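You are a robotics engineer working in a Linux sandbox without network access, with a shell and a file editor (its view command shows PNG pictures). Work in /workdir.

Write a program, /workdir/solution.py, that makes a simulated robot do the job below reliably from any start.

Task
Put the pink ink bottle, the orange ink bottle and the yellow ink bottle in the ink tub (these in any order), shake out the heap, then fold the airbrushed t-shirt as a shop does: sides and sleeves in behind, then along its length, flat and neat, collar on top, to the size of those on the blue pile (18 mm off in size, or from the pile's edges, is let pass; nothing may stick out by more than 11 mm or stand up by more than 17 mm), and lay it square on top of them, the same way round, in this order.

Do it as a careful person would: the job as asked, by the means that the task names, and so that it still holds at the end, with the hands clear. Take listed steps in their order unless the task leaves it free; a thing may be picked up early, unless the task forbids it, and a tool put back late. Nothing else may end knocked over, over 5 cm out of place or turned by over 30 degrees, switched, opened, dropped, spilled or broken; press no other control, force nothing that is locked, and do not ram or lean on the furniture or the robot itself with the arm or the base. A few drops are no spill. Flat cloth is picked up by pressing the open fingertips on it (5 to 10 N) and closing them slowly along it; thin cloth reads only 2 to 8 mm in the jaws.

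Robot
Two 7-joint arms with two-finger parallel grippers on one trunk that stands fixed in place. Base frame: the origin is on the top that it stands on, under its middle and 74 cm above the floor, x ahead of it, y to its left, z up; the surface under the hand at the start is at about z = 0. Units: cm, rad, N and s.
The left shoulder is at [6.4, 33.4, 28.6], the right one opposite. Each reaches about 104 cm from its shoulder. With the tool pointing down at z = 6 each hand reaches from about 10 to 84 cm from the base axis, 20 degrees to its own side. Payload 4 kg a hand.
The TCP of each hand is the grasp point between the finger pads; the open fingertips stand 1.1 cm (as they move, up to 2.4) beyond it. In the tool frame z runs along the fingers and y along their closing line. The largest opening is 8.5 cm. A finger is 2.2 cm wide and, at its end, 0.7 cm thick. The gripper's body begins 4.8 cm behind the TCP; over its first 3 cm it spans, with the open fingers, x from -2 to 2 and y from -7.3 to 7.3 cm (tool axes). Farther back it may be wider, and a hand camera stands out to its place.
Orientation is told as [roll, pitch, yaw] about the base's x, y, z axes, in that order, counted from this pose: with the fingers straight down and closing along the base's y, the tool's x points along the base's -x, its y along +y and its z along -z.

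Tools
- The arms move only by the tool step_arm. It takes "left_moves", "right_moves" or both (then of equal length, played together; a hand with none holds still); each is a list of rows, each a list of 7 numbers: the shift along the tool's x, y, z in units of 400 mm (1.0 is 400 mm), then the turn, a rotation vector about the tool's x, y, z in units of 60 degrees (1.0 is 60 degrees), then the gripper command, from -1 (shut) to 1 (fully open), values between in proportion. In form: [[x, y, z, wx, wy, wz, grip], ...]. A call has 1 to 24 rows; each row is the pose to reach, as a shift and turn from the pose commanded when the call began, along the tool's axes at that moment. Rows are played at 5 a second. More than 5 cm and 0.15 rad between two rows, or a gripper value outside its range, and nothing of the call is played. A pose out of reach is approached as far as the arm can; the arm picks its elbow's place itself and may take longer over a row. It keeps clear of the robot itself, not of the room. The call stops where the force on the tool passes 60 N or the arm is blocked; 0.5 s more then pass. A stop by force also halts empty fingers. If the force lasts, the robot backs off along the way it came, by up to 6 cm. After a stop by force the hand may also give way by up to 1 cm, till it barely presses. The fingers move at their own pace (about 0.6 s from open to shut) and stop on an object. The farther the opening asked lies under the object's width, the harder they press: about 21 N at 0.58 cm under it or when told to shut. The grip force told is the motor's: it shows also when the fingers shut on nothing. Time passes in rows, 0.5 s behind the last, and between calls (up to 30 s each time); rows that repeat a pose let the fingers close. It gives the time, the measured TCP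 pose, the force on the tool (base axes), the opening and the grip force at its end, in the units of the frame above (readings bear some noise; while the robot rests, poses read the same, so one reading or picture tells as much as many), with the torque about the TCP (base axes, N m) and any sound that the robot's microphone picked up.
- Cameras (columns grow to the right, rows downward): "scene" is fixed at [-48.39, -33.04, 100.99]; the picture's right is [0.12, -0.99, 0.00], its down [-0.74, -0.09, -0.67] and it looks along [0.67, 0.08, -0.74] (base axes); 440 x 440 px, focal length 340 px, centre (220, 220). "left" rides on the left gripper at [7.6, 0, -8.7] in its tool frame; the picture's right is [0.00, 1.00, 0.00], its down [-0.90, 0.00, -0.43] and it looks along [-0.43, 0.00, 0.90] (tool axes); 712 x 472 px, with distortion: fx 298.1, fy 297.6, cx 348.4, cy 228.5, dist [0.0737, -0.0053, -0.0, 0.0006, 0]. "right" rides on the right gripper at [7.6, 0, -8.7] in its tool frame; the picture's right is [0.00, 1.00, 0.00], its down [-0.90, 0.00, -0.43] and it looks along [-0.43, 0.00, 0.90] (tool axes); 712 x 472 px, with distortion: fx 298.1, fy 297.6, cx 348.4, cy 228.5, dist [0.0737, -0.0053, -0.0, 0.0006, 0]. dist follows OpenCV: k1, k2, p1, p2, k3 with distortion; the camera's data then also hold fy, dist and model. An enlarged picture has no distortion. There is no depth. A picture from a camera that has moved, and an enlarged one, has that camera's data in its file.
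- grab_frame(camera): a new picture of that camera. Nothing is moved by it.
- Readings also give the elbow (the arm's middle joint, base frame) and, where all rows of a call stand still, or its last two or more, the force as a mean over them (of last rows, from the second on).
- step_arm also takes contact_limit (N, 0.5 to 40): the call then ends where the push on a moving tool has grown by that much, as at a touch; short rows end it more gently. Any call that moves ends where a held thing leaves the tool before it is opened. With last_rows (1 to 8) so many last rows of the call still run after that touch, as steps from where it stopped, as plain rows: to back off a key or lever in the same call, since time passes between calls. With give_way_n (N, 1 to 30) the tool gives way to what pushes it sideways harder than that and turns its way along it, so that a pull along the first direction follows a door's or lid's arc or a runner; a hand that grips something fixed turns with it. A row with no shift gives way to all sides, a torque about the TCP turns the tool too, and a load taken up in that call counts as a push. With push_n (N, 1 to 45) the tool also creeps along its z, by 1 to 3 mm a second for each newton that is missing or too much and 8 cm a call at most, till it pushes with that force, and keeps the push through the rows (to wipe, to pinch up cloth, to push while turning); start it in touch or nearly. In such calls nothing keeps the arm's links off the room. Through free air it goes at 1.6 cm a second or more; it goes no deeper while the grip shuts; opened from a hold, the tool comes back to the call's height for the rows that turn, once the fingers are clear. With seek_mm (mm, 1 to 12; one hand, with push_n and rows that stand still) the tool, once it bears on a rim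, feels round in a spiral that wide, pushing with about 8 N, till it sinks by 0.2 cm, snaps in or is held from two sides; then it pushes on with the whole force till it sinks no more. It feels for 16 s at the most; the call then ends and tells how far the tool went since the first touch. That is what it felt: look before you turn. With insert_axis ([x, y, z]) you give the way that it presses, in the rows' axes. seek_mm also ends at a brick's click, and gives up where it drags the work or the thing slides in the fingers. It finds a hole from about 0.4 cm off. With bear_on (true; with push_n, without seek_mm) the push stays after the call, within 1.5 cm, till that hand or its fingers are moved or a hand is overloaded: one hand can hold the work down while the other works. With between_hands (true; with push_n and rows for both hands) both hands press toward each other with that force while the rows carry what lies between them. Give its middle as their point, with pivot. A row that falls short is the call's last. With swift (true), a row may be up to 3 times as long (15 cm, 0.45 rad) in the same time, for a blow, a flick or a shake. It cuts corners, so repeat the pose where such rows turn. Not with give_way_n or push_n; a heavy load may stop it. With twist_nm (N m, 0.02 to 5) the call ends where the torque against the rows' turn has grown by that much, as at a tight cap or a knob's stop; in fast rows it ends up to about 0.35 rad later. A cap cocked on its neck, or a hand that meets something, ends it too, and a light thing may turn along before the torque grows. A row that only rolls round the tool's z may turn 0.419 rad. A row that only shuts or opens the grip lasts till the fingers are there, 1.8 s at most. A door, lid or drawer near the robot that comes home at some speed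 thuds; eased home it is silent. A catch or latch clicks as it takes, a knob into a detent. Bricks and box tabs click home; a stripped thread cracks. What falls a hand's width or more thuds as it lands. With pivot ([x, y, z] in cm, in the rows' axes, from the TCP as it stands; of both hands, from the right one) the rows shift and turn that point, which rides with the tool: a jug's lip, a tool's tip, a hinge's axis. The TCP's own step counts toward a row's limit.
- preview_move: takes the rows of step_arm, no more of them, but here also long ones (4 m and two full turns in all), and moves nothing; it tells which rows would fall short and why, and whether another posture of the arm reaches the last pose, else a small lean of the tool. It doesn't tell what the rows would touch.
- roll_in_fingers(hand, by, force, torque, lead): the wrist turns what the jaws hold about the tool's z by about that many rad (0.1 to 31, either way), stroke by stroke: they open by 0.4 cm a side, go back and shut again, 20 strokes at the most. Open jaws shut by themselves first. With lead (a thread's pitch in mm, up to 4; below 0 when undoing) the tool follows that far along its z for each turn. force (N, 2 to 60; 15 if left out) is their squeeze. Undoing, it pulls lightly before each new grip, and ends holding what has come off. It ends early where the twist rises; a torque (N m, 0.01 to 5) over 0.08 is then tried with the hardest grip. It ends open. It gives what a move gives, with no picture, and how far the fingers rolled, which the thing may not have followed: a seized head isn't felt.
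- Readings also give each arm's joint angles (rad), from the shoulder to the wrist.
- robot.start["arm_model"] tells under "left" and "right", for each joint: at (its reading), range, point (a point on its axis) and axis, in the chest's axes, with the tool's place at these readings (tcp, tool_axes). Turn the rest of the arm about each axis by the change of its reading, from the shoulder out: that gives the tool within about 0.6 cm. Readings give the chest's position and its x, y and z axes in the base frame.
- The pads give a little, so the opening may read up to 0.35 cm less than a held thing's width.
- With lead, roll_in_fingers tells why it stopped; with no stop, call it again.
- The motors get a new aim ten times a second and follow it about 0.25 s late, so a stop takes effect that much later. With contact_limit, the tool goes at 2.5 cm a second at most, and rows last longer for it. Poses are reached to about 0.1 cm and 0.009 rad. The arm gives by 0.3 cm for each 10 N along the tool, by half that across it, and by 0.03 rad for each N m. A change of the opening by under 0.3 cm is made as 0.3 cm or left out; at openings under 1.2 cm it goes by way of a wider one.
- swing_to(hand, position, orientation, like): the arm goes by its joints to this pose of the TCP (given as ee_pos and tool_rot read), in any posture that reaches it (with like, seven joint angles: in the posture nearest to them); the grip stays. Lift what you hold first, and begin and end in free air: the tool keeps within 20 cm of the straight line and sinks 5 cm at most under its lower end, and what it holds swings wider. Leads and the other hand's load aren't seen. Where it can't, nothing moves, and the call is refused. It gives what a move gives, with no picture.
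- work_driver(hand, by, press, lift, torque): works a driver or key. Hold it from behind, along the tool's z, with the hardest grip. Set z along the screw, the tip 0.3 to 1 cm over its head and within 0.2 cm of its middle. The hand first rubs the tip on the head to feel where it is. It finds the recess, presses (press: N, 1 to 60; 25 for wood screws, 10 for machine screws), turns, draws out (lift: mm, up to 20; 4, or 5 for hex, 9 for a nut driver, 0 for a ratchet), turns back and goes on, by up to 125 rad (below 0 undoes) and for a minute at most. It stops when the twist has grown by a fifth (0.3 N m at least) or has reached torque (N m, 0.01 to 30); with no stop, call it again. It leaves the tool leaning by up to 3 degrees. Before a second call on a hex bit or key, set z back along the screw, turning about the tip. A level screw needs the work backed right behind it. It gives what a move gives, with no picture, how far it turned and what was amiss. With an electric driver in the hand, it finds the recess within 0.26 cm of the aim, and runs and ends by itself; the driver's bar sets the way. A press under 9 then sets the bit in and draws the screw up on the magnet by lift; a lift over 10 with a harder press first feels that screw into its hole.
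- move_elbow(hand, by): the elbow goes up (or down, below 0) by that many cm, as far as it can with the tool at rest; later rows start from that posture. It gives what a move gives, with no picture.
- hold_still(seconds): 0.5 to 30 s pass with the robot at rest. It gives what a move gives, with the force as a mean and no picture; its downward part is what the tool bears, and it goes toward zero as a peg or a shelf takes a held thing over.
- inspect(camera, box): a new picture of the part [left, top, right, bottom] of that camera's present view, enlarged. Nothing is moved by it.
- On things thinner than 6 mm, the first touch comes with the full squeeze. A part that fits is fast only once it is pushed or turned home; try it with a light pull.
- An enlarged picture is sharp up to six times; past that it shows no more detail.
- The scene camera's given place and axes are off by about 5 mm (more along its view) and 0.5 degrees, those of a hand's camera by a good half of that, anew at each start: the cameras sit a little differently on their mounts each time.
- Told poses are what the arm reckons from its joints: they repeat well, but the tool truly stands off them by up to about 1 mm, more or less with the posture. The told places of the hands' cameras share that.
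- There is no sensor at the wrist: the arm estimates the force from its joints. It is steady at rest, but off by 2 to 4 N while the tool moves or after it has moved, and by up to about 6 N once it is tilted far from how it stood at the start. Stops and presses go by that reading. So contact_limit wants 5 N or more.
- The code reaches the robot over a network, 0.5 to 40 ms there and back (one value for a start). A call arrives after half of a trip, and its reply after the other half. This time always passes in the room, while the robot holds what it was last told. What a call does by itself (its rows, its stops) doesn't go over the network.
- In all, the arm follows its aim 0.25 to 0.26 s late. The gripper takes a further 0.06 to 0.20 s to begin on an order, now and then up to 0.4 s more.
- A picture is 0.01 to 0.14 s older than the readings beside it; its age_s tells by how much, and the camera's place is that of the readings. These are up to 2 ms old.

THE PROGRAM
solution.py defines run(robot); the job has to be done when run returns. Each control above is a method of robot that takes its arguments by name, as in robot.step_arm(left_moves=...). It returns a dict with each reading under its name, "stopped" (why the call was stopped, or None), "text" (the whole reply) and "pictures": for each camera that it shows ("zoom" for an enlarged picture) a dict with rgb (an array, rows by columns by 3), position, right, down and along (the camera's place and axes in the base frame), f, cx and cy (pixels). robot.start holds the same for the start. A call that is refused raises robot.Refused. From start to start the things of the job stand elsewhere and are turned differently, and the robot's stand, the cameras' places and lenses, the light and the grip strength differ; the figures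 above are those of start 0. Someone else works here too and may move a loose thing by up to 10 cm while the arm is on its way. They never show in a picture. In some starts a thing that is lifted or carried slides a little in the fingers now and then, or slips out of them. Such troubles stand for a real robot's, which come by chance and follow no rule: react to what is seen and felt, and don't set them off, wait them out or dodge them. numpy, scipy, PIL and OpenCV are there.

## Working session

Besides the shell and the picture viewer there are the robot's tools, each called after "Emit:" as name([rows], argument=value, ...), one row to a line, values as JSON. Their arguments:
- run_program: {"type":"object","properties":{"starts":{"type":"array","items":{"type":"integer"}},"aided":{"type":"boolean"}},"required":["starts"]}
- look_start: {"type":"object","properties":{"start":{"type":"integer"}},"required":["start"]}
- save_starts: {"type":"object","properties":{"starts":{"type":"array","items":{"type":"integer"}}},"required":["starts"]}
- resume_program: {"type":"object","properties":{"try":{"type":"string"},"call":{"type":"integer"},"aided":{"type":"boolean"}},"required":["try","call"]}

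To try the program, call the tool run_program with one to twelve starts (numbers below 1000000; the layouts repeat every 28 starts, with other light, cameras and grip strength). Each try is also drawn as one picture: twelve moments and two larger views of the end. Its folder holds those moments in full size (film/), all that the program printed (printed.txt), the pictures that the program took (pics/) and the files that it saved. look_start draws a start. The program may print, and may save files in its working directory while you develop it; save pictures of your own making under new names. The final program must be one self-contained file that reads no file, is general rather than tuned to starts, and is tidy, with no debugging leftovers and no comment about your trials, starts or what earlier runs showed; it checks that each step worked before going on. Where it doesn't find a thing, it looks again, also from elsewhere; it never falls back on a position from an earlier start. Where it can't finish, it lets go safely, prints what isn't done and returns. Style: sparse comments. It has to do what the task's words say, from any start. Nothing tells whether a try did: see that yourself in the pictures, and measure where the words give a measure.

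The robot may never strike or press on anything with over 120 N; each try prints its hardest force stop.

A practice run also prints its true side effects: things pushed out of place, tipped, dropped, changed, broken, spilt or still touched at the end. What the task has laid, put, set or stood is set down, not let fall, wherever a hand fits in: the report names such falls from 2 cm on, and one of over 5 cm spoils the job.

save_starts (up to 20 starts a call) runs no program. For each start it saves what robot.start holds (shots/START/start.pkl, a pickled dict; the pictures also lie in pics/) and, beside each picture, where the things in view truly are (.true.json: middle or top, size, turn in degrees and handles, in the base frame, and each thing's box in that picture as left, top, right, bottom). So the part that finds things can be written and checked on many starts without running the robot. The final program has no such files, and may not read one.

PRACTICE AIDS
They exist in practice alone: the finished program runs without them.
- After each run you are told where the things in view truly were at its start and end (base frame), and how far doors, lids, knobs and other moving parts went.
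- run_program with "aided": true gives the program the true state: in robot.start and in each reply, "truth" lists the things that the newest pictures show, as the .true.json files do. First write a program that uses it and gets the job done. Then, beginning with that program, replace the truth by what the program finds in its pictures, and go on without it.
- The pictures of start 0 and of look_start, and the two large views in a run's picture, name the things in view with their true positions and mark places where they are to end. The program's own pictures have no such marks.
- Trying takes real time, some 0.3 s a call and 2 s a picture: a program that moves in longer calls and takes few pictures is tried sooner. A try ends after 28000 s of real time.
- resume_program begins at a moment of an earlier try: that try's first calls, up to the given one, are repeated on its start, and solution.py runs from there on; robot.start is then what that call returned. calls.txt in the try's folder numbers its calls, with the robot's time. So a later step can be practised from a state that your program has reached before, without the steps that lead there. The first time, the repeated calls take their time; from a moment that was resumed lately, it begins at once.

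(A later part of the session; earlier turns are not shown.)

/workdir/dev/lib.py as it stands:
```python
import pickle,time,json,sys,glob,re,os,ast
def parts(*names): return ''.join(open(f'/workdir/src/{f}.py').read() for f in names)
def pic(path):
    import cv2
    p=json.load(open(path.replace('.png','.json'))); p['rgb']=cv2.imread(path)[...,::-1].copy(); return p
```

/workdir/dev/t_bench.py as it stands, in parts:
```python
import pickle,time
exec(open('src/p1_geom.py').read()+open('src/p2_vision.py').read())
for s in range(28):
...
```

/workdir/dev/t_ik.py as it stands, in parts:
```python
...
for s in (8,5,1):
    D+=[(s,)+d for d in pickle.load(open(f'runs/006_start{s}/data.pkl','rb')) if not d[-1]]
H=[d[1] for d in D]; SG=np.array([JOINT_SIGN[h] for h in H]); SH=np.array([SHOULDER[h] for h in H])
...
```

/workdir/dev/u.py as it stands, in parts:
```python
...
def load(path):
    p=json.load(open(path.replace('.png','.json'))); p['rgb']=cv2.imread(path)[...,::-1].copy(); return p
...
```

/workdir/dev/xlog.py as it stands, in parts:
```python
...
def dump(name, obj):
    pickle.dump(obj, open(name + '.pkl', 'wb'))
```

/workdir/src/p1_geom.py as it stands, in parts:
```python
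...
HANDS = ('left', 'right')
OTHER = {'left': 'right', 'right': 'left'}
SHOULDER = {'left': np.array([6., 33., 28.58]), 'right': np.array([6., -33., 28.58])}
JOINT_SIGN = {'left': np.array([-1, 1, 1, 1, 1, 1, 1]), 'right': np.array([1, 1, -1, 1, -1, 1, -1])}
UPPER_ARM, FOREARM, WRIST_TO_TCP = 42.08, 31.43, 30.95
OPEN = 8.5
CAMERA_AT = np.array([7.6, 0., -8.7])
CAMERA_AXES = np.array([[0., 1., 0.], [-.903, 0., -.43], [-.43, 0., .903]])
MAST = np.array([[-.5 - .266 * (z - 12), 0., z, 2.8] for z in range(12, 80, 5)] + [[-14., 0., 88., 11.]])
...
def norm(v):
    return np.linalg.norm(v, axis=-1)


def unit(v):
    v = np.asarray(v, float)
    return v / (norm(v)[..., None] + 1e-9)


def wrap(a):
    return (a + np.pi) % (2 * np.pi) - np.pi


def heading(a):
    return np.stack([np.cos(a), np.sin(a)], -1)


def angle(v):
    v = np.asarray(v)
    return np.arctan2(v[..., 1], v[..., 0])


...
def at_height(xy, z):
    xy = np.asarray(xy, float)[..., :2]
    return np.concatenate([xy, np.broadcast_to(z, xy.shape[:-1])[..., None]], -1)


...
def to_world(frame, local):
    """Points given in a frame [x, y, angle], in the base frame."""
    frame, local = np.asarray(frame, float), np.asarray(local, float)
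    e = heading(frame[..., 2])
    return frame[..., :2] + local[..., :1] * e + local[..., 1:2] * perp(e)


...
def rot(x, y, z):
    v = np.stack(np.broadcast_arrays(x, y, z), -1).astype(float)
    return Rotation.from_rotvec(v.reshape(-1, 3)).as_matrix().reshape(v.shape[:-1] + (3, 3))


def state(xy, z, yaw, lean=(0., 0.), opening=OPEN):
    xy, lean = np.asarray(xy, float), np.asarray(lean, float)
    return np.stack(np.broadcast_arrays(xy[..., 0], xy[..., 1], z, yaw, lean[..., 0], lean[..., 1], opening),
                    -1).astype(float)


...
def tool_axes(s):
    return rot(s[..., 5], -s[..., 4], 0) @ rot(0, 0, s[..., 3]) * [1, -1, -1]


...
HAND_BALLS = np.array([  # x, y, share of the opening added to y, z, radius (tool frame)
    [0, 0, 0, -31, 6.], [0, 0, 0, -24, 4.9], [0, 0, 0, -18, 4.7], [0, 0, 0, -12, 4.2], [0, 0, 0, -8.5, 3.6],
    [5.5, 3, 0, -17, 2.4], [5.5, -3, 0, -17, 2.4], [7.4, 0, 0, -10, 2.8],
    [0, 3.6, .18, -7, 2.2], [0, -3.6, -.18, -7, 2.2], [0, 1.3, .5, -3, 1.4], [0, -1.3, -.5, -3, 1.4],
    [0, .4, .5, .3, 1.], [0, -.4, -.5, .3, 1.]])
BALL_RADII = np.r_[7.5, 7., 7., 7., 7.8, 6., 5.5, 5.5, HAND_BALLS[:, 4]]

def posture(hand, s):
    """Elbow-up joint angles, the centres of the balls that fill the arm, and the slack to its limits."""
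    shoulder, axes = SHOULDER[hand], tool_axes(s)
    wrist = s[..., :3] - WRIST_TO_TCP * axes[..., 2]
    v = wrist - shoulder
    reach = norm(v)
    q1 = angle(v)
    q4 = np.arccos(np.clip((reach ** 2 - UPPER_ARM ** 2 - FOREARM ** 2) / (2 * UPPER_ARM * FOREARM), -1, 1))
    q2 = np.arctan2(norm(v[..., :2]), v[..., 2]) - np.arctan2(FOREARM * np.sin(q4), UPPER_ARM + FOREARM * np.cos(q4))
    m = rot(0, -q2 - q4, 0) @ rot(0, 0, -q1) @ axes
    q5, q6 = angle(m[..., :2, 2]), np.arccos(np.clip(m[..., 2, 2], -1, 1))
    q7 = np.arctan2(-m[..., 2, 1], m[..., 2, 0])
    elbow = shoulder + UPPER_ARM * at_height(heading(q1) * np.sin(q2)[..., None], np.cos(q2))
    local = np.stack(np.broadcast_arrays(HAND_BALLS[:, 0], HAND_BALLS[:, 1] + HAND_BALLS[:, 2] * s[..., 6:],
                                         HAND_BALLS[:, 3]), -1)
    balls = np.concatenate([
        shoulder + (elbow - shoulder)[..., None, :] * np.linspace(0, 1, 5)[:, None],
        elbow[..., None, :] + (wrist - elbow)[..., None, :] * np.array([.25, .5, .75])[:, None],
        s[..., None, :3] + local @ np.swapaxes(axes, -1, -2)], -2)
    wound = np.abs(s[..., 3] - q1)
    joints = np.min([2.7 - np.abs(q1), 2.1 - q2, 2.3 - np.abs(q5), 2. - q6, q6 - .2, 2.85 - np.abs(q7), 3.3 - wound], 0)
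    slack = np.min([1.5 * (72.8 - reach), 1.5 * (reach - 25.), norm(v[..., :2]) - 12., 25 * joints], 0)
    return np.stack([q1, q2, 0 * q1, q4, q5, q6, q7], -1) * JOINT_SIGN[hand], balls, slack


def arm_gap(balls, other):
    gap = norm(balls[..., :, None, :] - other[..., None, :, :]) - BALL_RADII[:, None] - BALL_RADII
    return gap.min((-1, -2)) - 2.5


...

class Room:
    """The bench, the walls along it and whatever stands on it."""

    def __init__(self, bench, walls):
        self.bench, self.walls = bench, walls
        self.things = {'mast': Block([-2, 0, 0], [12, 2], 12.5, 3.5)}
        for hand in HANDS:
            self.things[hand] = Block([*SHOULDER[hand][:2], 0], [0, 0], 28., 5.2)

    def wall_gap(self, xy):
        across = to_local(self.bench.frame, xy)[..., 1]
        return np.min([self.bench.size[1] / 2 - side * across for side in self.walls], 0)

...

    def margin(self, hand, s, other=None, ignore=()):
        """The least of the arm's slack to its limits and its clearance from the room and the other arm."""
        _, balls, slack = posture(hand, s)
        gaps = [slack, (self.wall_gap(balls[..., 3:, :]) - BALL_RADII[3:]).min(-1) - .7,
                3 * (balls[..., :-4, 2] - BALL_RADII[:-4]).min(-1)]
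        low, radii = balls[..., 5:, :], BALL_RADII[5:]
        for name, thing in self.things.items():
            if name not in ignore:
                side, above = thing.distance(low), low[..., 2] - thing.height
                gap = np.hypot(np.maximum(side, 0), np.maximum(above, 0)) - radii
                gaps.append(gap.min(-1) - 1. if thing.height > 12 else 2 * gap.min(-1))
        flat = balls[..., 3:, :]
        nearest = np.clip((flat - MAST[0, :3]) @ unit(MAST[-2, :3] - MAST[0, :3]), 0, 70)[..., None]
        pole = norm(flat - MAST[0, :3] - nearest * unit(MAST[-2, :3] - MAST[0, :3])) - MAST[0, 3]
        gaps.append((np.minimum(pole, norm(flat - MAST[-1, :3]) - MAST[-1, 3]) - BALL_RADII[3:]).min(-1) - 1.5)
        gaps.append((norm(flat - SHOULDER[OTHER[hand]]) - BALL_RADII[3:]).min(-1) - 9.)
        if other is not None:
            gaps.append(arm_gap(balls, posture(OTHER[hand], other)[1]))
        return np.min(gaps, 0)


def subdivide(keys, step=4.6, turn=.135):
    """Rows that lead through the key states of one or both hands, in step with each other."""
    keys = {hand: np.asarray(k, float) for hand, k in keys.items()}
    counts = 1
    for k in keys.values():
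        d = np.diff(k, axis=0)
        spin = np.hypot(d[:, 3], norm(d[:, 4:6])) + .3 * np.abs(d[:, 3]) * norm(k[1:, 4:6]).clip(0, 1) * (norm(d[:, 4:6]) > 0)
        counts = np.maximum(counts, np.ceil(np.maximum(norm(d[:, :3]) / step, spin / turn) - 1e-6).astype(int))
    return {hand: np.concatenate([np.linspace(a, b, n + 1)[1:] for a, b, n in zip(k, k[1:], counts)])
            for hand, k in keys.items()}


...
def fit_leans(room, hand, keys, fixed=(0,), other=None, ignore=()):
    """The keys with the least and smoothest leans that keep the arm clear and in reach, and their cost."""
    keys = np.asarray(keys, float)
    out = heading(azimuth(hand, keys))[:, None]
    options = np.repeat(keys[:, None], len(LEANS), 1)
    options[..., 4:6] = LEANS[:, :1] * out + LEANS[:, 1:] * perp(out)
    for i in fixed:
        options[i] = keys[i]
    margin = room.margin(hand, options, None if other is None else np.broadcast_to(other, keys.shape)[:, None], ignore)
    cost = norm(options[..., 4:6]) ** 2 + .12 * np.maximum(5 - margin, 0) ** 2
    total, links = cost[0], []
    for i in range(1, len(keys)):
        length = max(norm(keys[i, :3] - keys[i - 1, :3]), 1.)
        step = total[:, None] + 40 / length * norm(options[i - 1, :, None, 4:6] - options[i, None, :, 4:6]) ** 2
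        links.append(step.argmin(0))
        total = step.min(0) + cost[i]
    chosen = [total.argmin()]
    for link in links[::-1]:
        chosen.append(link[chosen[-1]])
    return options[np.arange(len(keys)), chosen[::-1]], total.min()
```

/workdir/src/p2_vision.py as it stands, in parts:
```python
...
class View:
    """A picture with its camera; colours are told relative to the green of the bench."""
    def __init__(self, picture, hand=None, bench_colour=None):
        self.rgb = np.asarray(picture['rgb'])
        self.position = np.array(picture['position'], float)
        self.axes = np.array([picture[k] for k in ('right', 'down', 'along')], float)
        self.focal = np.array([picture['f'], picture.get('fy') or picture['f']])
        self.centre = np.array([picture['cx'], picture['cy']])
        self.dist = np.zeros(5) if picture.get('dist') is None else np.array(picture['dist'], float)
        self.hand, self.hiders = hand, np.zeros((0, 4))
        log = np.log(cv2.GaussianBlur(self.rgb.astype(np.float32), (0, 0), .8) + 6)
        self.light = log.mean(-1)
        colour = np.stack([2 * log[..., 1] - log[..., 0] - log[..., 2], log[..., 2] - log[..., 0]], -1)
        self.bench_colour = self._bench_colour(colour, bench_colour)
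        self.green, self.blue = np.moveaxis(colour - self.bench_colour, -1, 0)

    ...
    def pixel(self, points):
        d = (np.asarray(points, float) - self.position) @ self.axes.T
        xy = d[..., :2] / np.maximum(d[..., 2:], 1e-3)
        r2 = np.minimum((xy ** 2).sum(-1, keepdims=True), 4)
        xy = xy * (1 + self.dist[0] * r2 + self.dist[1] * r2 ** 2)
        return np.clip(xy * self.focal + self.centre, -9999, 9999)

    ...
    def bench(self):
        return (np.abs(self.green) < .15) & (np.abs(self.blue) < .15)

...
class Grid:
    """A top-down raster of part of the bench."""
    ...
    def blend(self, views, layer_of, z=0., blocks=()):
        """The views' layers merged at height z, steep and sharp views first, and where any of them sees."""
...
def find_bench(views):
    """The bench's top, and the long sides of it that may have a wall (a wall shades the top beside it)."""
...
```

View /tmp/t1.png

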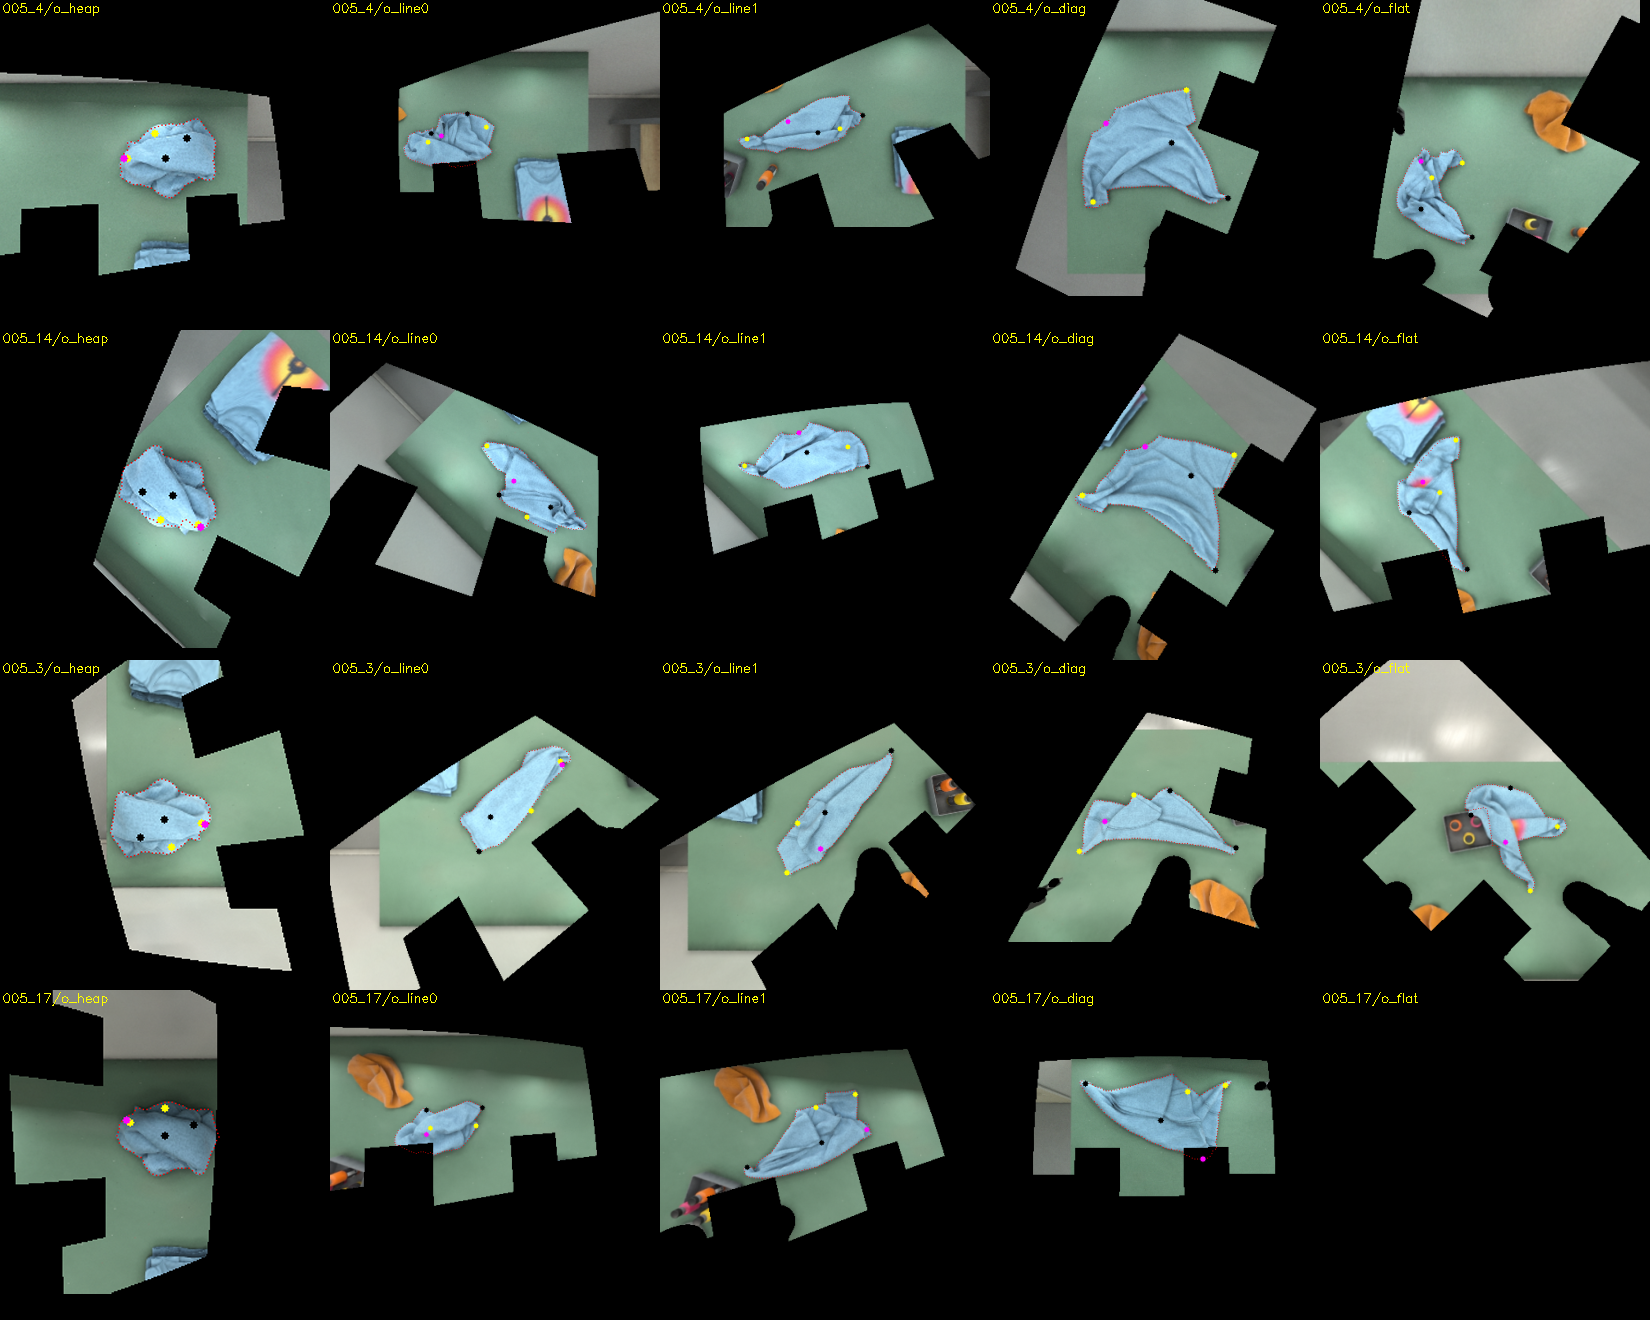

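View /workdir/start0/pics/000_scene.png

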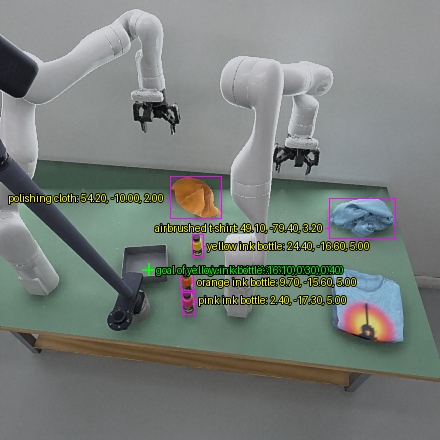

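```bash
cd /workdir; grep -v '^{' runs/005_start14/log.txt | cut -c1-190 | sed -n 60,175p
```

```text
[47 t=94.2 R=229] step 19  |l [17.58, -22.91, 20.32] F[-0.3, 0.6, -1.4] w3.43 
[48 t=94.2 R=232] grab  {'camera': 'left'} 
[49 t=94.2 R=233] grab  {'camera': 'scene'} 
  held [17.5, -22.9, 18.3] 0 {'name': 'ink tub inside', 'top': [18.2, -18.8, 0.4], 'size': [14.0, 12.0], 'yaw': 46.0}
[50 t=95.4 R=236] step 3  |l [17.67, -22.91, 9.88] F[0.6, 1.4, -1.5] w3.43 
[51 t=97.5 R=242] step 8 {'contact_limit': 6} |l [17.68, -22.94, 7.42] F[0.3, 0.8, 0.4] w3.43 STOP stopped in row 8 (left hand): the force on the tool changed by as much as was asked; the co
[52 t=100.5 R=246] step 9  |l [17.55, -22.89, 20.36] F[0.1, 0.4, 0.7] w8.53 
[53 t=100.5 R=247] grab  {'camera': 'left'} 
  put [17.6, -23.0, 5.4] 0 [ 17.56 -22.91]
[54 t=109.6 R=266] step 19  |l [53.81, 53.3, 26.04] F[-1.8, -0.3, 0.7] w8.53 
[55 t=109.6 R=268] grab  {'camera': 'left'} 
[56 t=109.6 R=270] insp  {'camera': 'left', 'box': [60, 0, 472, 317]} 
[57 t=109.6 R=271] grab  {'camera': 'scene'} 
SEEN heap area 332 {'own_corners': [[51.6, 64.9, 0.2], [50.9, 57.3, 0.1], [43.8, 51.0, 0.8], [44.7, 60.5, 1.3]], 'neck': [43.1, 50.5, 0.4], 'lies_open': 0.19, 'top_z': 8.6}
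PLAN 0 18.7 {'left': array([51.2 , 68.25,  2.06,  2.03,  0.  , -0.  ,  5.  ])} [27.25 18.5   4.19]
[58 t=114.0 R=279] step 7  |l [51.26, 68.16, 11.13] F[0.5, 0.6, 1.7] w5.05 
[59 t=115.8 R=295] step 3  |l [51.19, 68.23, 2.74] F[0.2, 0.2, -0.5] w5.05 
[60 t=117.1 R=328] step 4 {'push_n': 7} |l [51.33, 68.36, 2.27] F[0.1, -0.1, 5.1] w5.13 
[61 t=125.4 R=496] step 9 {'push_n': 7} |l [51.39, 68.39, 2.69] F[2.2, 0.4, 7.0] w0.81 
[62 t=126.2 R=505] step 1  |l [51.23, 68.31, 6.19] F[-0.7, 0.6, -0.3] w0.81 
[63 t=130.7 R=548] step 20  |l [54.93, 66.34, 63.59] F[-0.9, 0.5, -0.4] w0.76 
[64 t=134.0 R=575] step 8 {'swift': True} |l [54.99, 66.28, 63.5] F[-0.6, 0.0, -0.1] w0.76 
[65 t=134.0 R=576] grab  {'camera': 'scene'} 
HANG {'own_corners': [[55.4, 70.9, 56.0], [49.1, 64.5, 29.0], [59.3, 67.1, 16.1], [49.4, 64.8, 44.4]], 'neck': [56.4, 65.7, 31.7], 'corners': [[57.7, 56.9, 25.4], [63.4, 70.9, 24.6], [55.9, 
[66 t=138.8 R=630] step 21  |l [26.95, 18.53, 3.43] F[3.2, 4.7, 10.1] w0.81 
[67 t=142.3 R=664] step 6  |l [27.03, 18.53, 12.23] F[-0.1, 2.1, 0.8] w8.53 
[68 t=145.8 R=669] step 10  |l [45.62, 49.69, 37.82] F[-0.5, -0.4, 0.3] w8.53 
[69 t=145.8 R=670] grab  {'camera': 'left'} 
[70 t=145.8 R=671] insp  {'camera': 'left', 'box': [130, 0, 712, 357]} 
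[71 t=145.8 R=672] grab  {'camera': 'scene'} 
SEEN line0 area 570 {'own_corners': [[28.1, 25.2, 4.7], [32.6, 44.1, 1.1], [50.6, 48.7, 0.1], [24.4, 33.9, 0.1]], 'neck': [37.7, 38.8, 0.2], 'lies_open': 0.31, 'top_z': 5.5}
LENGTH 48.729457210192685
PLAN 1 18.2 {'left': array([49.46, 48.03,  2.06,  1.2 , -0.  , -0.  ,  5.  ])} [36.25 54.5   1.83]
[72 t=151.6 R=680] step 12  |l [49.47, 48.04, 10.88] F[0.1, 0.1, 1.2] w4.97 
[73 t=153.5 R=689] step 3  |l [49.44, 47.98, 2.59] F[0.3, 0.4, 1.3] w5.0 
[74 t=154.8 R=700] step 4 {'push_n': 7} |l [49.45, 48.03, 2.24] F[0.7, -0.1, 5.2] w5.0 
[75 t=158.5 R=732] step 9 {'push_n': 7} |l [49.48, 48.14, 2.57] F[-0.2, 1.7, 6.5] w0.43 
[76 t=159.2 R=739] step 1  |l [49.43, 47.97, 6.19] F[-0.2, 0.1, 0.6] w0.43 
[77 t=165.4 R=795] step 24  |l [51.98, 4.62, 73.61] F[-2.2, 0.1, -1.8] w0.41 
[78 t=166.5 R=803] step 3  |l [52.83, -8.19, 73.71] F[-2.2, 1.7, -1.3] w0.41 
[79 t=166.5 R=804] grab  {'camera': 'scene'} 
HANG {'own_corners': [[46.9, -15.3, 20.2], [60.3, -9.5, 38.2], [55.2, -9.2, 73.5], [55.3, -11.5, 21.5]], 'neck': [61.2, -16.9, 48.5], 'corners': [[62.7, -18.1, 42.9], [60.3, -9.5, 38.2], [51
[80 t=171.7 R=849] step 23  |l [36.13, 54.53, 2.88] F[0.5, -0.1, 2.1] w0.41 
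[81 t=174.4 R=861] step 6  |l [36.21, 54.49, 11.86] F[0.8, -0.6, -0.8] w8.53 
[82 t=177.5 R=864] step 10  |l [33.99, 13.73, 25.84] F[-1.5, -0.6, -0.1] w8.53 
[83 t=177.5 R=865] grab  {'camera': 'left'} 
[84 t=177.5 R=866] insp  {'camera': 'left', 'box': [36, 0, 712, 412]} 
[85 t=177.5 R=867] grab  {'camera': 'scene'} 
SEEN line1 area 725 {'own_corners': [[36.9, 8.3, 0.2], [42.3, 31.5, 0.1], [37.3, 55.2, 0.1], [44.5, 15.8, 0.1]], 'neck': [49.8, 34.4, 0.2], 'lies_open': 0.39, 'top_z': 5.1}
LENGTH 49.258501804257094
PLAN diag 18.7 {'left': array([36.37, 54.28,  2.06,  1.4 , -0.  , -0.  ,  5.  ]), 'right': array([39.99,  9.91,  2.06,  1.25, -0.  , -0.  ,  5.  ])} [33.25 21.5   2.62] 44.5166754264459
[86 t=184.2 R=876] step 10  |l [36.35, 54.25, 10.99] F[-0.9, 0.4, -0.1] w5.0 
[87 t=190.1 R=881] step 24  |r [55.72, -43.68, 22.32] F[0.3, -0.2, -1.3] w5.05 
[88 t=193.0 R=884] step 15  |r [49.79, -4.88, 16.47] F[1.1, -0.8, -0.3] w5.05 
[89 t=199.7 R=891] swin  {'hand': 'right'} |r [40.01, 9.91, 11.06] F[0.5, -2.3, 2.0] w5.0 
[90 t=200.8 R=896] step 3  |l [36.31, 54.27, 2.59] F[-0.3, 1.0, 1.5] w5.0 |r [39.99, 9.98, 2.64] F[0.7, -0.8, 0.3] w5.05 
[91 t=202.2 R=906] step 4 {'push_n': 7} |l [36.35, 54.22, 2.08] F[-0.8, 0.4, 6.6] w5.0 |r [40.0, 10.02, 2.33] F[-0.3, -1.2, 6.7] w5.05 
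[92 t=205.1 R=934] step 9 {'push_n': 7} |l [36.32, 54.3, 2.4] F[0.0, 1.4, 6.9] w0.41 |r [39.98, 10.13, 2.68] F[-0.5, -1.9, 7.8] w0.35 
[93 t=206.0 R=942] step 1  |l [36.36, 54.22, 6.26] F[-0.6, -0.1, -0.4] w0.41 |r [39.97, 9.95, 6.18] F[1.1, 0.2, -1.4] w0.35 
[94 t=211.4 R=1010] step 21  |l [80.07, 20.29, 49.66] F[-2.3, 0.4, -1.2] w0.35 |r [57.76, -18.15, 49.6] F[-1.2, -2.2, -0.4] w0.35 
[95 t=215.2 R=1049] step 8 {'swift': True} |l [80.19, 20.33, 49.6] F[-1.8, -0.3, -0.7] w0.35 |r [57.78, -18.19, 49.59] F[1.3, -0.5, -1.2] w0.35 
[96 t=215.2 R=1051] grab  {'camera': 'scene'} 
HANG {'own_corners': [[56.3, -19.3, 46.6], [65.8, -1.4, 23.2], [82.5, 20.9, 48.3], [65.0, -10.8, 13.9]], 'neck': [79.0, 11.0, 24.6], 'corners': [[57.0, -20.1, 46.6], [82.5, 21.3, 48.8], [82.
[97 t=219.2 R=1091] step 17  |l [44.38, 40.79, 3.09] F[0.9, -1.1, 0.0] w0.35 |r [22.19, 1.96, 2.93] F[3.0, 0.2, 4.2] w0.35 
[98 t=221.8 R=1106] step 6  |l [44.48, 40.8, 11.99] F[0.7, -0.3, 0.5] w8.53 |r [22.15, 2.02, 11.88] F[2.3, -0.3, -1.5] w8.53 
[99 t=223.8 R=1108] step 7  |r [34.1, 10.73, 37.81] F[0.6, -0.4, -0.6] w8.53 
[100 t=223.8 R=1109] grab  {'camera': 'right'} 
[101 t=223.8 R=1110] insp  {'camera': 'right', 'box': [109, 0, 619, 423]} 
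[102 t=223.8 R=1111] grab  {'camera': 'scene'} 
SEEN diag area 1055 {'own_corners': [[19.9, 0.5, 0.2], [50.1, 8.2, 0.1], [43.8, 43.0, 1.0], [56.7, -5.5, 0.9]], 'neck': [59.4, 22.8, 0.4], 'lies_open': 0.57, 'top_z': 4.3}
PLAN flat hem 16.0 {'left': array([48.26,  6.51,  2.06,  0.74, -0.  , -0.  ,  5.  ]), 'right': array([22.42,  1.34,  2.13,  0.32, -0.07, -0.02,  5.  ])} [30.25 24.5   2.36] 26.50426533933226
[103 t=228.2 R=1118] step 4  |r [24.24, -4.38, 37.83] F[0.2, -1.1, 0.3] w8.53 
[104 t=231.0 R=1121] step 8  |l [48.31, 6.55, 10.99] F[-1.2, 0.8, 1.0] w5.05 
[105 t=233.4 R=1124] step 9  |r [22.5, 1.14, 10.97] F[0.9, 0.1, 0.9] w5.05 
[106 t=235.3 R=1131] step 3  |l [48.23, 6.49, 2.74] F[1.3, 2.0, -0.3] w5.05 |r [22.43, 1.26, 2.7] F[-0.1, -0.4, 1.6] w5.05 
[107 t=236.7 R=1141] step 4 {'push_n': 7} |l [48.26, 6.51, 2.4] F[0.9, 2.1, 6.8] w5.08 |r [22.34, 1.28, 2.17] F[1.7, 0.7, 5.3] w5.05 
[108 t=250.0 R=1261] step 9 {'push_n': 7} |l [48.21, 6.54, 2.76] F[-1.3, 2.0, 7.0] w0.76 |r [22.45, 1.28, 2.48] F[2.4, -0.7, 5.7] w0.41 
[109 t=251.2 R=1273] step 1  |l [48.19, 6.52, 6.47] F[0.6, -0.2, 0.6] w0.51 |r [22.41, 1.26, 6.27] F[-0.2, -0.1, -0.5] w0.35 
[110 t=256.9 R=1340] step 22  |l [75.09, -1.58, 58.6] F[-2.7, 0.2, -0.5] w0.49 |r [56.48, -19.76, 58.79] F[0.8, -0.8, -0.9] w0.35 
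[111 t=260.5 R=1376] step 8 {'swift': True} |l [75.07, -1.61, 58.64] F[-2.0, 0.3, -0.1] w0.49 |r [56.46, -19.73, 58.69] F[1.9, -1.1, 0.0] w0.35 
[112 t=260.5 R=1377] grab  {'camera': 'scene'} 
HANG {'own_corners': [[56.4, -21.0, 55.9], [78.1, -0.4, 57.1], [79.6, 1.0, 20.8], [78.1, -7.1, 46.4]], 'neck': [80.1, 6.5, 42.1], 'corners': [[56.2, -21.8, 56.2], [84.5, 1.0, 48.9], [77.3, 9
[113 t=265.8 R=1424] step 20  |l [39.75, 33.77, 3.16] F[2.5, -0.8, 3.3] w0.49 |r [20.73, 15.17, 3.06] F[0.5, -1.0, 0.1] w0.35 
[114 t=269.2 R=1442] step 6  |l [39.71, 33.84, 12.0] F[0.5, 0.5, -0.8] w8.53 |r [20.77, 15.17, 12.01] F[1.8, 1.0, 0.3] w8.48 
[115 t=271.8 R=1446] step 9  |l [53.99, 53.25, 25.84] F[-0.6, -0.6, -0.3] w8.53 
[116 t=274.1 R=1448] step 9  |r [29.39, 3.2, 49.81] F[3.4, 0.0, -1.5] w8.48 
[117 t=274.1 R=1450] grab  {'camera': 'right'} 
[118 t=274.1 R=1450] insp  {'camera': 'right', 'box': [134, 2, 573, 435]} 
[119 t=274.1 R=1451] grab  {'camera': 'scene'} 
SEEN flat area 687 {'own_corners': [[19.8, 13.9, 0.2], [40.9, 35.6, 1.2], [67.9, 18.2, 0.1], [48.3, 24.3, 1.5]], 'neck': [52.3, 30.6, 0.2], 'lies_open': 0.37, 'top_z': 4.9}
```

```bash
cd /workdir; python - <<'EOF'
s=open('src/p1_geom.py').read()
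a=s.index('def posture(hand, s):'); b=s.index('def arm_gap(')
s=s[:a]+'''def arm_balls(hand, s, elbow):
    """The centres of the balls that fill the arm."""
    shoulder, axes = SHOULDER[hand], tool_axes(s)
    wrist = s[..., :3] - WRIST_TO_TCP * axes[..., 2]
    local = np.stack(np.broadcast_arrays(HAND_BALLS[:, 0], HAND_BALLS[:, 1] + HAND_BALLS[:, 2] * s[..., 6:],
                                         HAND_BALLS[:, 3]), -1)
    return np.concatenate([
        shoulder + (elbow - shoulder)[..., None, :] * np.linspace(0, 1, 5)[:, None],
        elbow[..., None, :] + (wrist - elbow)[..., None, :] * np.array([.25, .5, .75])[:, None],
        s[..., None, :3] + local @ np.swapaxes(axes, -1, -2)], -2)


def posture(hand, s):
    """The joint angles and balls of the arm with its elbow up, and the slack to its limits."""
    axes = tool_axes(s)
    v = s[..., :3] - WRIST_TO_TCP * axes[..., 2] - SHOULDER[hand]
    reach, q1 = norm(v), angle(v)
    q4 = np.arccos(np.clip((reach ** 2 - UPPER_ARM ** 2 - FOREARM ** 2) / (2 * UPPER_ARM * FOREARM), -1, 1))
    q2 = np.arctan2(norm(v[..., :2]), v[..., 2]) - np.arctan2(FOREARM * np.sin(q4), UPPER_ARM + FOREARM * np.cos(q4))
    m = rot(0, -q2 - q4, 0) @ rot(0, 0, -q1) @ axes
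    side = np.where(m[..., 0, 2] < 0, -1, 1)
    q5, q6 = angle(side[..., None] * m[..., :2, 2]), side * np.arccos(np.clip(m[..., 2, 2], -1, 1))
    q7 = np.arctan2(-side * m[..., 2, 1], side * m[..., 2, 0])
    elbow = SHOULDER[hand] + UPPER_ARM * at_height(heading(q1) * np.sin(q2)[..., None], np.cos(q2))
    twist = np.where(np.abs(q6) < .5, np.abs(wrap(q5 + q7)) + .3, np.abs(q7))
    joints = np.min([2.7 - np.abs(q1), 2.1 - q2, 2. - np.abs(q6), 2.85 - twist, 3.3 - np.abs(s[..., 3] - q1)], 0)
    slack = np.min([1.5 * (72.8 - reach), 1.5 * (reach - 25.), norm(v[..., :2]) - 12., 25 * joints], 0)
    return np.stack([q1, q2, 0 * q1, q4, q5, q6, q7], -1) * JOINT_SIGN[hand], arm_balls(hand, s, elbow), slack


def follow(hand, joints, rows):
    """The balls and the slack along the rows, for an arm that moves its joints as little as it can."""
    q, elbows, slack = np.array(joints) * JOINT_SIGN[hand], [], []
    for place, goal in zip(rows[:, :3] - SHOULDER[hand], tool_axes(rows) * [-1, -1, 1]):
        for share in (1 / 4, 1 / 3, 1 / 2, 1.):
            axes, points, spins = np.eye(3), [np.zeros(3)], []
            for i, length in enumerate((0, 0, UPPER_ARM, 0, FOREARM, 0, WRIST_TO_TCP)):
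                c, s = np.cos(q[i]), np.sin(q[i])
                spins.append(axes[:, 2 - i % 2])
                axes = axes @ ([[c, 0, s], [0, 1, 0], [-s, 0, c]] if i % 2 else [[c, -s, 0], [s, c, 0], [0, 0, 1]])
                points.append(points[-1] + length * axes[:, 2])
            jacobian = np.hstack([np.cross(spins, points[-1] - points[:-1]) / 100, spins]).T
            turn = goal @ axes.T
            error = np.r_[(place - points[-1]) / 100, (turn - turn.T)[[2, 0, 1], [1, 2, 0]] / 2]
            q = q + share * jacobian.T @ np.linalg.solve(jacobian @ jacobian.T + 1e-5 * np.eye(6), error)
        elbows.append(SHOULDER[hand] + points[3])
        slack.append(25 * (JOINT_RANGE - np.abs(q)).min())
    return arm_balls(hand, rows, np.array(elbows)), np.array(slack)


'''+s[b:]
s=s.replace("UPPER_ARM, FOREARM, WRIST_TO_TCP = ","JOINT_RANGE = np.array([3., 2.17, 3., 2.53, 3., 2.04, 3.])\nUPPER_ARM, FOREARM, WRIST_TO_TCP = ")
a=s.index('    def margin(self, hand, s'); b=s.index('def subdivide(')
s=s[:a]+'''    def clearance(self, hand, balls, ignore=()):
        """The gap between an arm and the room; near the bench and low things less of it is needed."""
        far, radii = balls[..., 3:, :], BALL_RADII[3:]
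        gaps = [(self.wall_gap(far) - radii).min(-1) - .7, 3 * (balls[..., :-4, 2] - BALL_RADII[:-4]).min(-1)]
        for name, thing in self.things.items():
            if name not in ignore:
                side, above = thing.distance(far[..., 2:, :]), far[..., 2:, 2] - thing.height
                gap = (np.hypot(np.maximum(side, 0), np.maximum(above, 0)) - radii[2:]).min(-1)
                gaps.append(gap - 1. if thing.height > 12 else 2 * gap)
        up = unit(MAST[-2, :3] - MAST[0, :3])
        nearest = MAST[0, :3] + np.clip((far - MAST[0, :3]) @ up, 0, 70)[..., None] * up
        mast = np.minimum(norm(far - nearest) - MAST[0, 3], norm(far - MAST[-1, :3]) - MAST[-1, 3])
        gaps += [(mast - radii).min(-1) - 1.5, (norm(far - SHOULDER[OTHER[hand]]) - radii).min(-1) - 9.]
        return np.min(gaps, 0)

    def margin(self, hand, s, other=None, ignore=()):
        """The least of the arm's slack to its limits and its clearance from the room and the other arm's balls."""
        _, balls, slack = posture(hand, s)
        margin = np.minimum(slack, self.clearance(hand, balls, ignore))
        return margin if other is None else np.minimum(margin, arm_gap(balls, other))


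'''+s[b:]
s=s.replace("    margin = room.margin(hand, options, None if other is None else np.broadcast_to(other, keys.shape)[:, None], ignore)\n",
"    margin = room.margin(hand, options, None if other is None else other[..., None, :, :], ignore)\n")
s=s.replace('''class Room:
''','''class Lump:
    """An upright prism round some points of the bench."""
    NORMALS = heading(np.arange(16) * np.pi / 8)

    def __init__(self, points, height):
        self.xy, self.reach, self.height = points.mean(0), (points @ self.NORMALS.T).max(0), height

    def distance(self, xy):
        return (np.asarray(xy)[..., :2] @ self.NORMALS.T - self.reach).max(-1)


class Room:
''')
s=s.replace('''        d = np.diff(k, axis=0)
        spin = np.hypot(d[:, 3], norm(d[:, 4:6])) + .3 * np.abs(d[:, 3]) * norm(k[1:, 4:6]).clip(0, 1) * (norm(d[:, 4:6]) > 0)
        counts = np.maximum(counts, np.ceil(np.maximum(norm(d[:, :3]) / step, spin / turn) - 1e-6).astype(int))
''','''        turns = Rotation.from_matrix(tool_axes(k[:-1] + .01 * np.diff(k, axis=0)) @ np.swapaxes(tool_axes(k[:-1]), 1, 2))
        needed = np.maximum(norm(np.diff(k[:, :3], axis=0)) / step, 100 * turns.magnitude() / turn)
        counts = np.maximum(counts, np.ceil(needed - 1e-6).astype(int))
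''')
open('src/p1_geom.py','w').write(s)
EOF
cat > dev/t_follow.py <<'EOF'
import sys; sys.path.insert(0,'dev')
from lib import *
exec(parts('p1_geom'))
np.set_printoptions(precision=2,suppress=True,linewidth=200)
E=[];t=time.time();n=0;Q=[]
for s in (8,5,1):
    for d in pickle.load(open(f'runs/006_start{s}/data.pkl','rb')):
        if d[-1]: continue
        h,a,rows,q0,q1,e=d[:6]
        b,sl=follow(h,q0,np.array(rows)); E.append(norm(b[-1,4]-e)); n+=len(rows)
        q,bb,_=posture(h,np.array(rows)[-1]); b2,_=follow(h,q,np.array(rows)[-1:]); Q.append(norm(b2[0,4]-bb[4]))
print(len(E),np.percentile(E,[50,90,99]),(time.time()-t)/n,max(Q))
# subdivide step check
rng=np.random.default_rng(0); w=0
for i in range(300):
    k=state(rng.normal(size=(2,2))*3,0,rng.normal(size=2)*1.5,rng.uniform(-1.1,1.1,size=(2,2)))
    r=np.vstack([k[0],subdivide({'l':k})['l']]); R=Rotation.from_matrix(tool_axes(r)); w=max(w,(R[:-1].inv()*R[1:]).magnitude().max())
print(w)
EOF
python dev/t_follow.py
```

```text
283 [ 0.8   2.06 12.29] 0.000614162705069025 2.4613922385709617e-14
0.13631751062504302
```

```bash
cd /workdir; cat > dev/off.py <<'EOF'
"""offline loading of run 005 pictures, with approximate hiders"""
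import sys; sys.path.insert(0,'/workdir/dev')
from lib import *
def hand_state(p):
    A=np.array([p[k] for k in ('right','down','along')]).T@CAMERA_AXES
    tcp=np.array(p['position'])-A@CAMERA_AT
    lean=unit(A[:2,2])*np.arccos(np.clip(-A[2,2],-1,1)); yaw=angle((rot(-lean[1],lean[0],0)@A)[:2,0])
    return state(tcp,tcp[2],yaw,lean)
def load(run,upto=1e9):
    out=[];S={};col={}
    for h in HANDS: S[h]=hand_state(pic(f'{run}/pics/000_{h}.png'))
    last=None
    for f in sorted(glob.glob(f'{run}/pics/*.png')):
        n,c=os.path.basename(f)[:-4].split('_')
        if int(n)>upto: break
        p=pic(f)
        if c in HANDS: S[c]=hand_state(p)
        if c=='zoom': c=last
        else: last=c
        v=View(p,c if c in HANDS else None,col.get(c)); col[c]=v.bench_colour
        hid=[MAST,[[-2,0,6,8.5]]]
        for h in HANDS:
            b=np.column_stack([posture(h,S[h])[1],BALL_RADII]); hid+=[b[:5] if h==c else b,[[*SHOULDER[h][:2],z,5.8] for z in range(2,27,6)]]
        v.hiders=np.concatenate(hid); v.n=int(n); v.name=os.path.basename(f)[:-4]; v.state=S.get(c); out.append(v)
    return out
def survey_views(run):
    log=open(f'{run}/log.txt').read(); n=int(re.findall(r'\[(\d+) t=',log[:log.index('BENCH')])[-1])
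    return load(run,n)
def show(path,layers,cols,k=1):
    L=[np.repeat(l[...,None],3,-1) if l.ndim==2 else l for l in layers]; L=[np.clip(l,0,255).astype(np.uint8) for l in L]
    h=max(l.shape[0] for l in L); w=max(l.shape[1] for l in L); L=[np.pad(l,((0,h-l.shape[0]+2),(0,w-l.shape[1]+2),(0,0)),constant_values=90) for l in L]
    while len(L)%cols: L.append(0*L[0])
    im=np.vstack([np.hstack(L[i:i+cols]) for i in range(0,len(L),cols)])
    cv2.imwrite(path,cv2.resize(im[...,::-1],None,fx=k,fy=k,interpolation=cv2.INTER_AREA if k<1 else cv2.INTER_NEAREST))
S5=[0,1,8,17,5,4,3,20,13,2,24,14]
EOF
cat > dev/t_th0.py <<'EOF'
import sys; sys.path.insert(0,'dev')
from lib import *
exec(parts('p1_geom','p2_vision')); exec(open('dev/off.py').read())
L=[]
for s in (0,3,14,17):
    V=survey_views(f'runs/005_start{s}'); b,w=find_bench(V)
    g=Grid([[-84,-42],[84,42]],0,.4); g.xy=to_world(b.frame,g.xy)
    L.append(np.stack([g.blend(V,lambda v:v.rgb[...,c],2.)[0] for c in range(3)],-1).transpose(1,0,2))
    L.append(255*np.stack([g.blend(V,f,z)[0] for f,z in ((View.warm,2.),(View.grey,2.),(lambda v:v.blue-.6*v.green>.22,2.))],-1).transpose(1,0,2))
    L.append(255*g.blend(V,View.bench,2.)[0].T)
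show('/tmp/t1.png',L,3,1.3)
EOF
python dev/t_th0.py
```

```text
(no output)
```

View /tmp/t1.png

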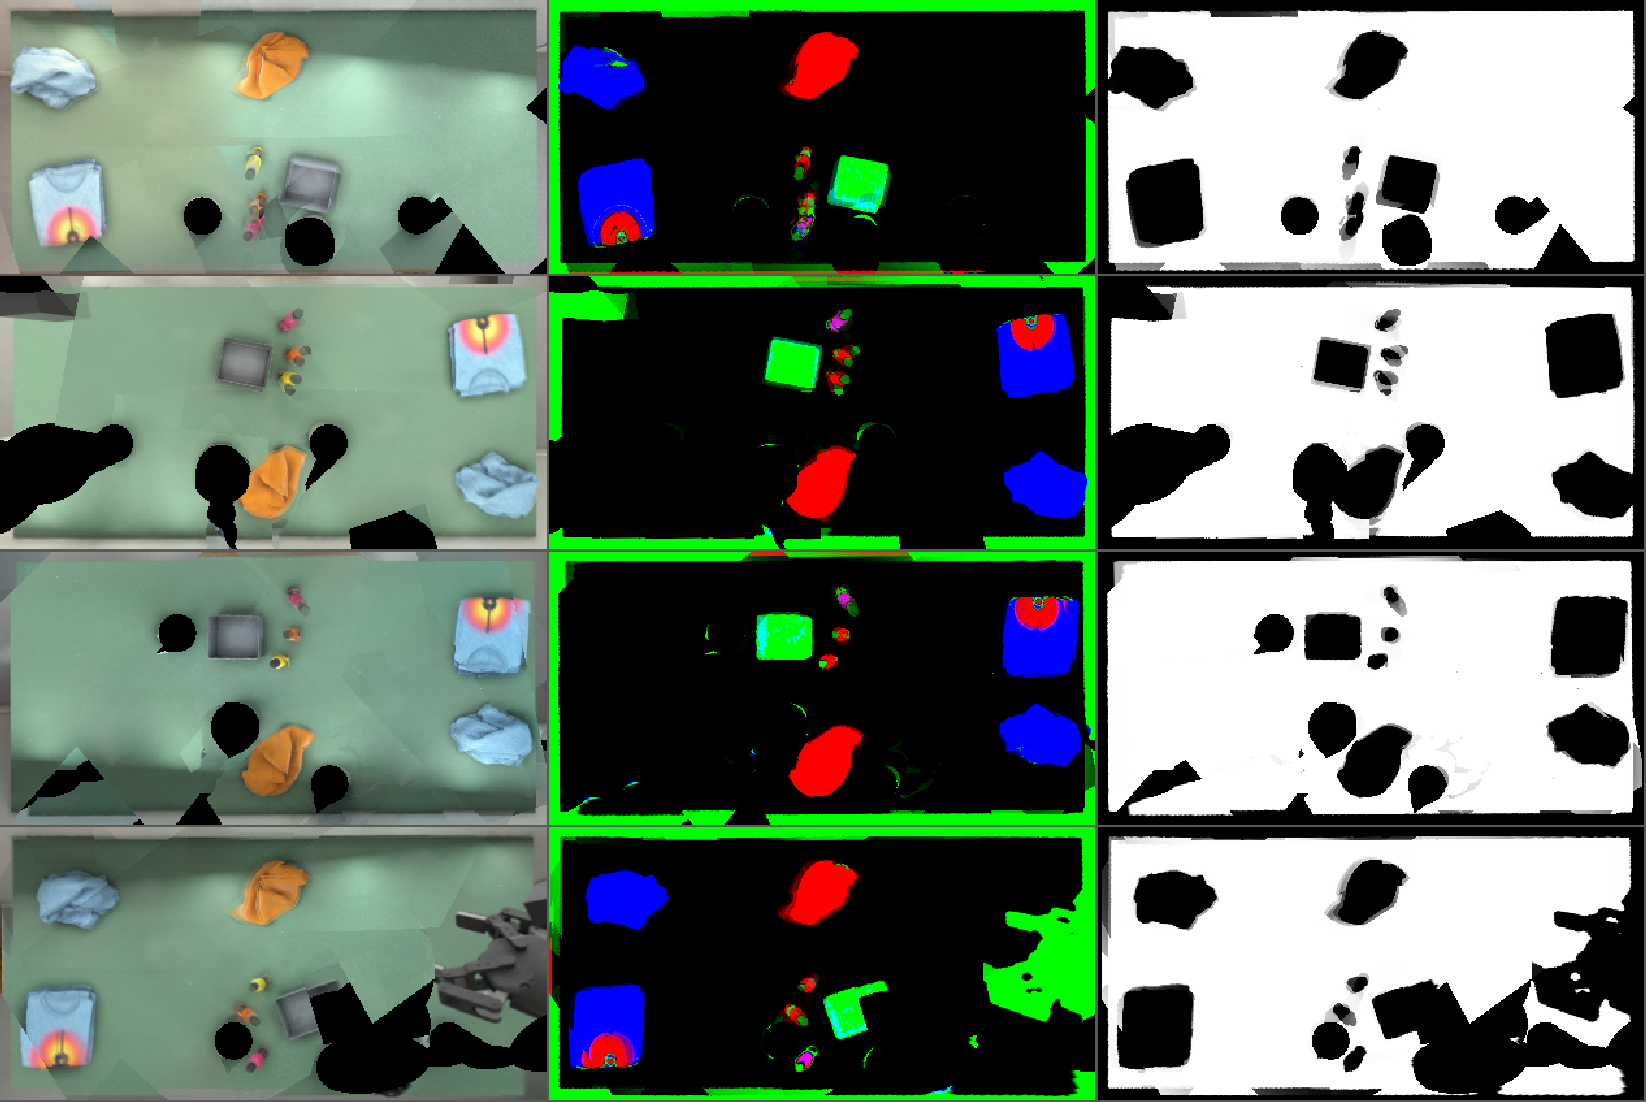

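```bash
cd /workdir; cat > dev/t_b0.py <<'EOF'
import sys; sys.path.insert(0,'dev')
from lib import *
exec(parts('p1_geom','p2_vision')); exec(open('dev/off.py').read())
D=[]
for s in S5:
    run=f'runs/005_start{s}'; lines=open(run+'/log.txt').read().split('\n'); V=None
    for i,l in enumerate(lines):
        if l.startswith('BOTTLE'): name=l.split()[1]
        if l.startswith('  now'):
            n=int(re.match(r'\[(\d+)',lines[i-1]).group(1)); V=V or {v.n:v for v in load(run,70)}
            D.append((s,name,V[n],np.array(eval(l[6:l.index(']')+1]))))
pickle.dump([(s,n,v.__dict__,c) for s,n,v,c in D],open('/tmp/hover.pkl','wb'))
L=[]
for s,n,v,c in D[:24]:
    u=v.pixel(c).astype(int); im=np.pad(v.rgb,((100,100),(100,100),(0,0)))[u[1]+40:u[1]+160,u[0]+40:u[0]+160]; L.append(im)
show('/tmp/t1.png',L,8,1.7)
EOF
python dev/t_b0.py
```

```text
Traceback (most recent call last):
  File "/workdir/dev/t_b0.py", line 11, in <module>
    D.append((s,name,V[n],np.array(eval(l[6:l.index(']')+1]))))
                     ~^^^
KeyError: 29
```

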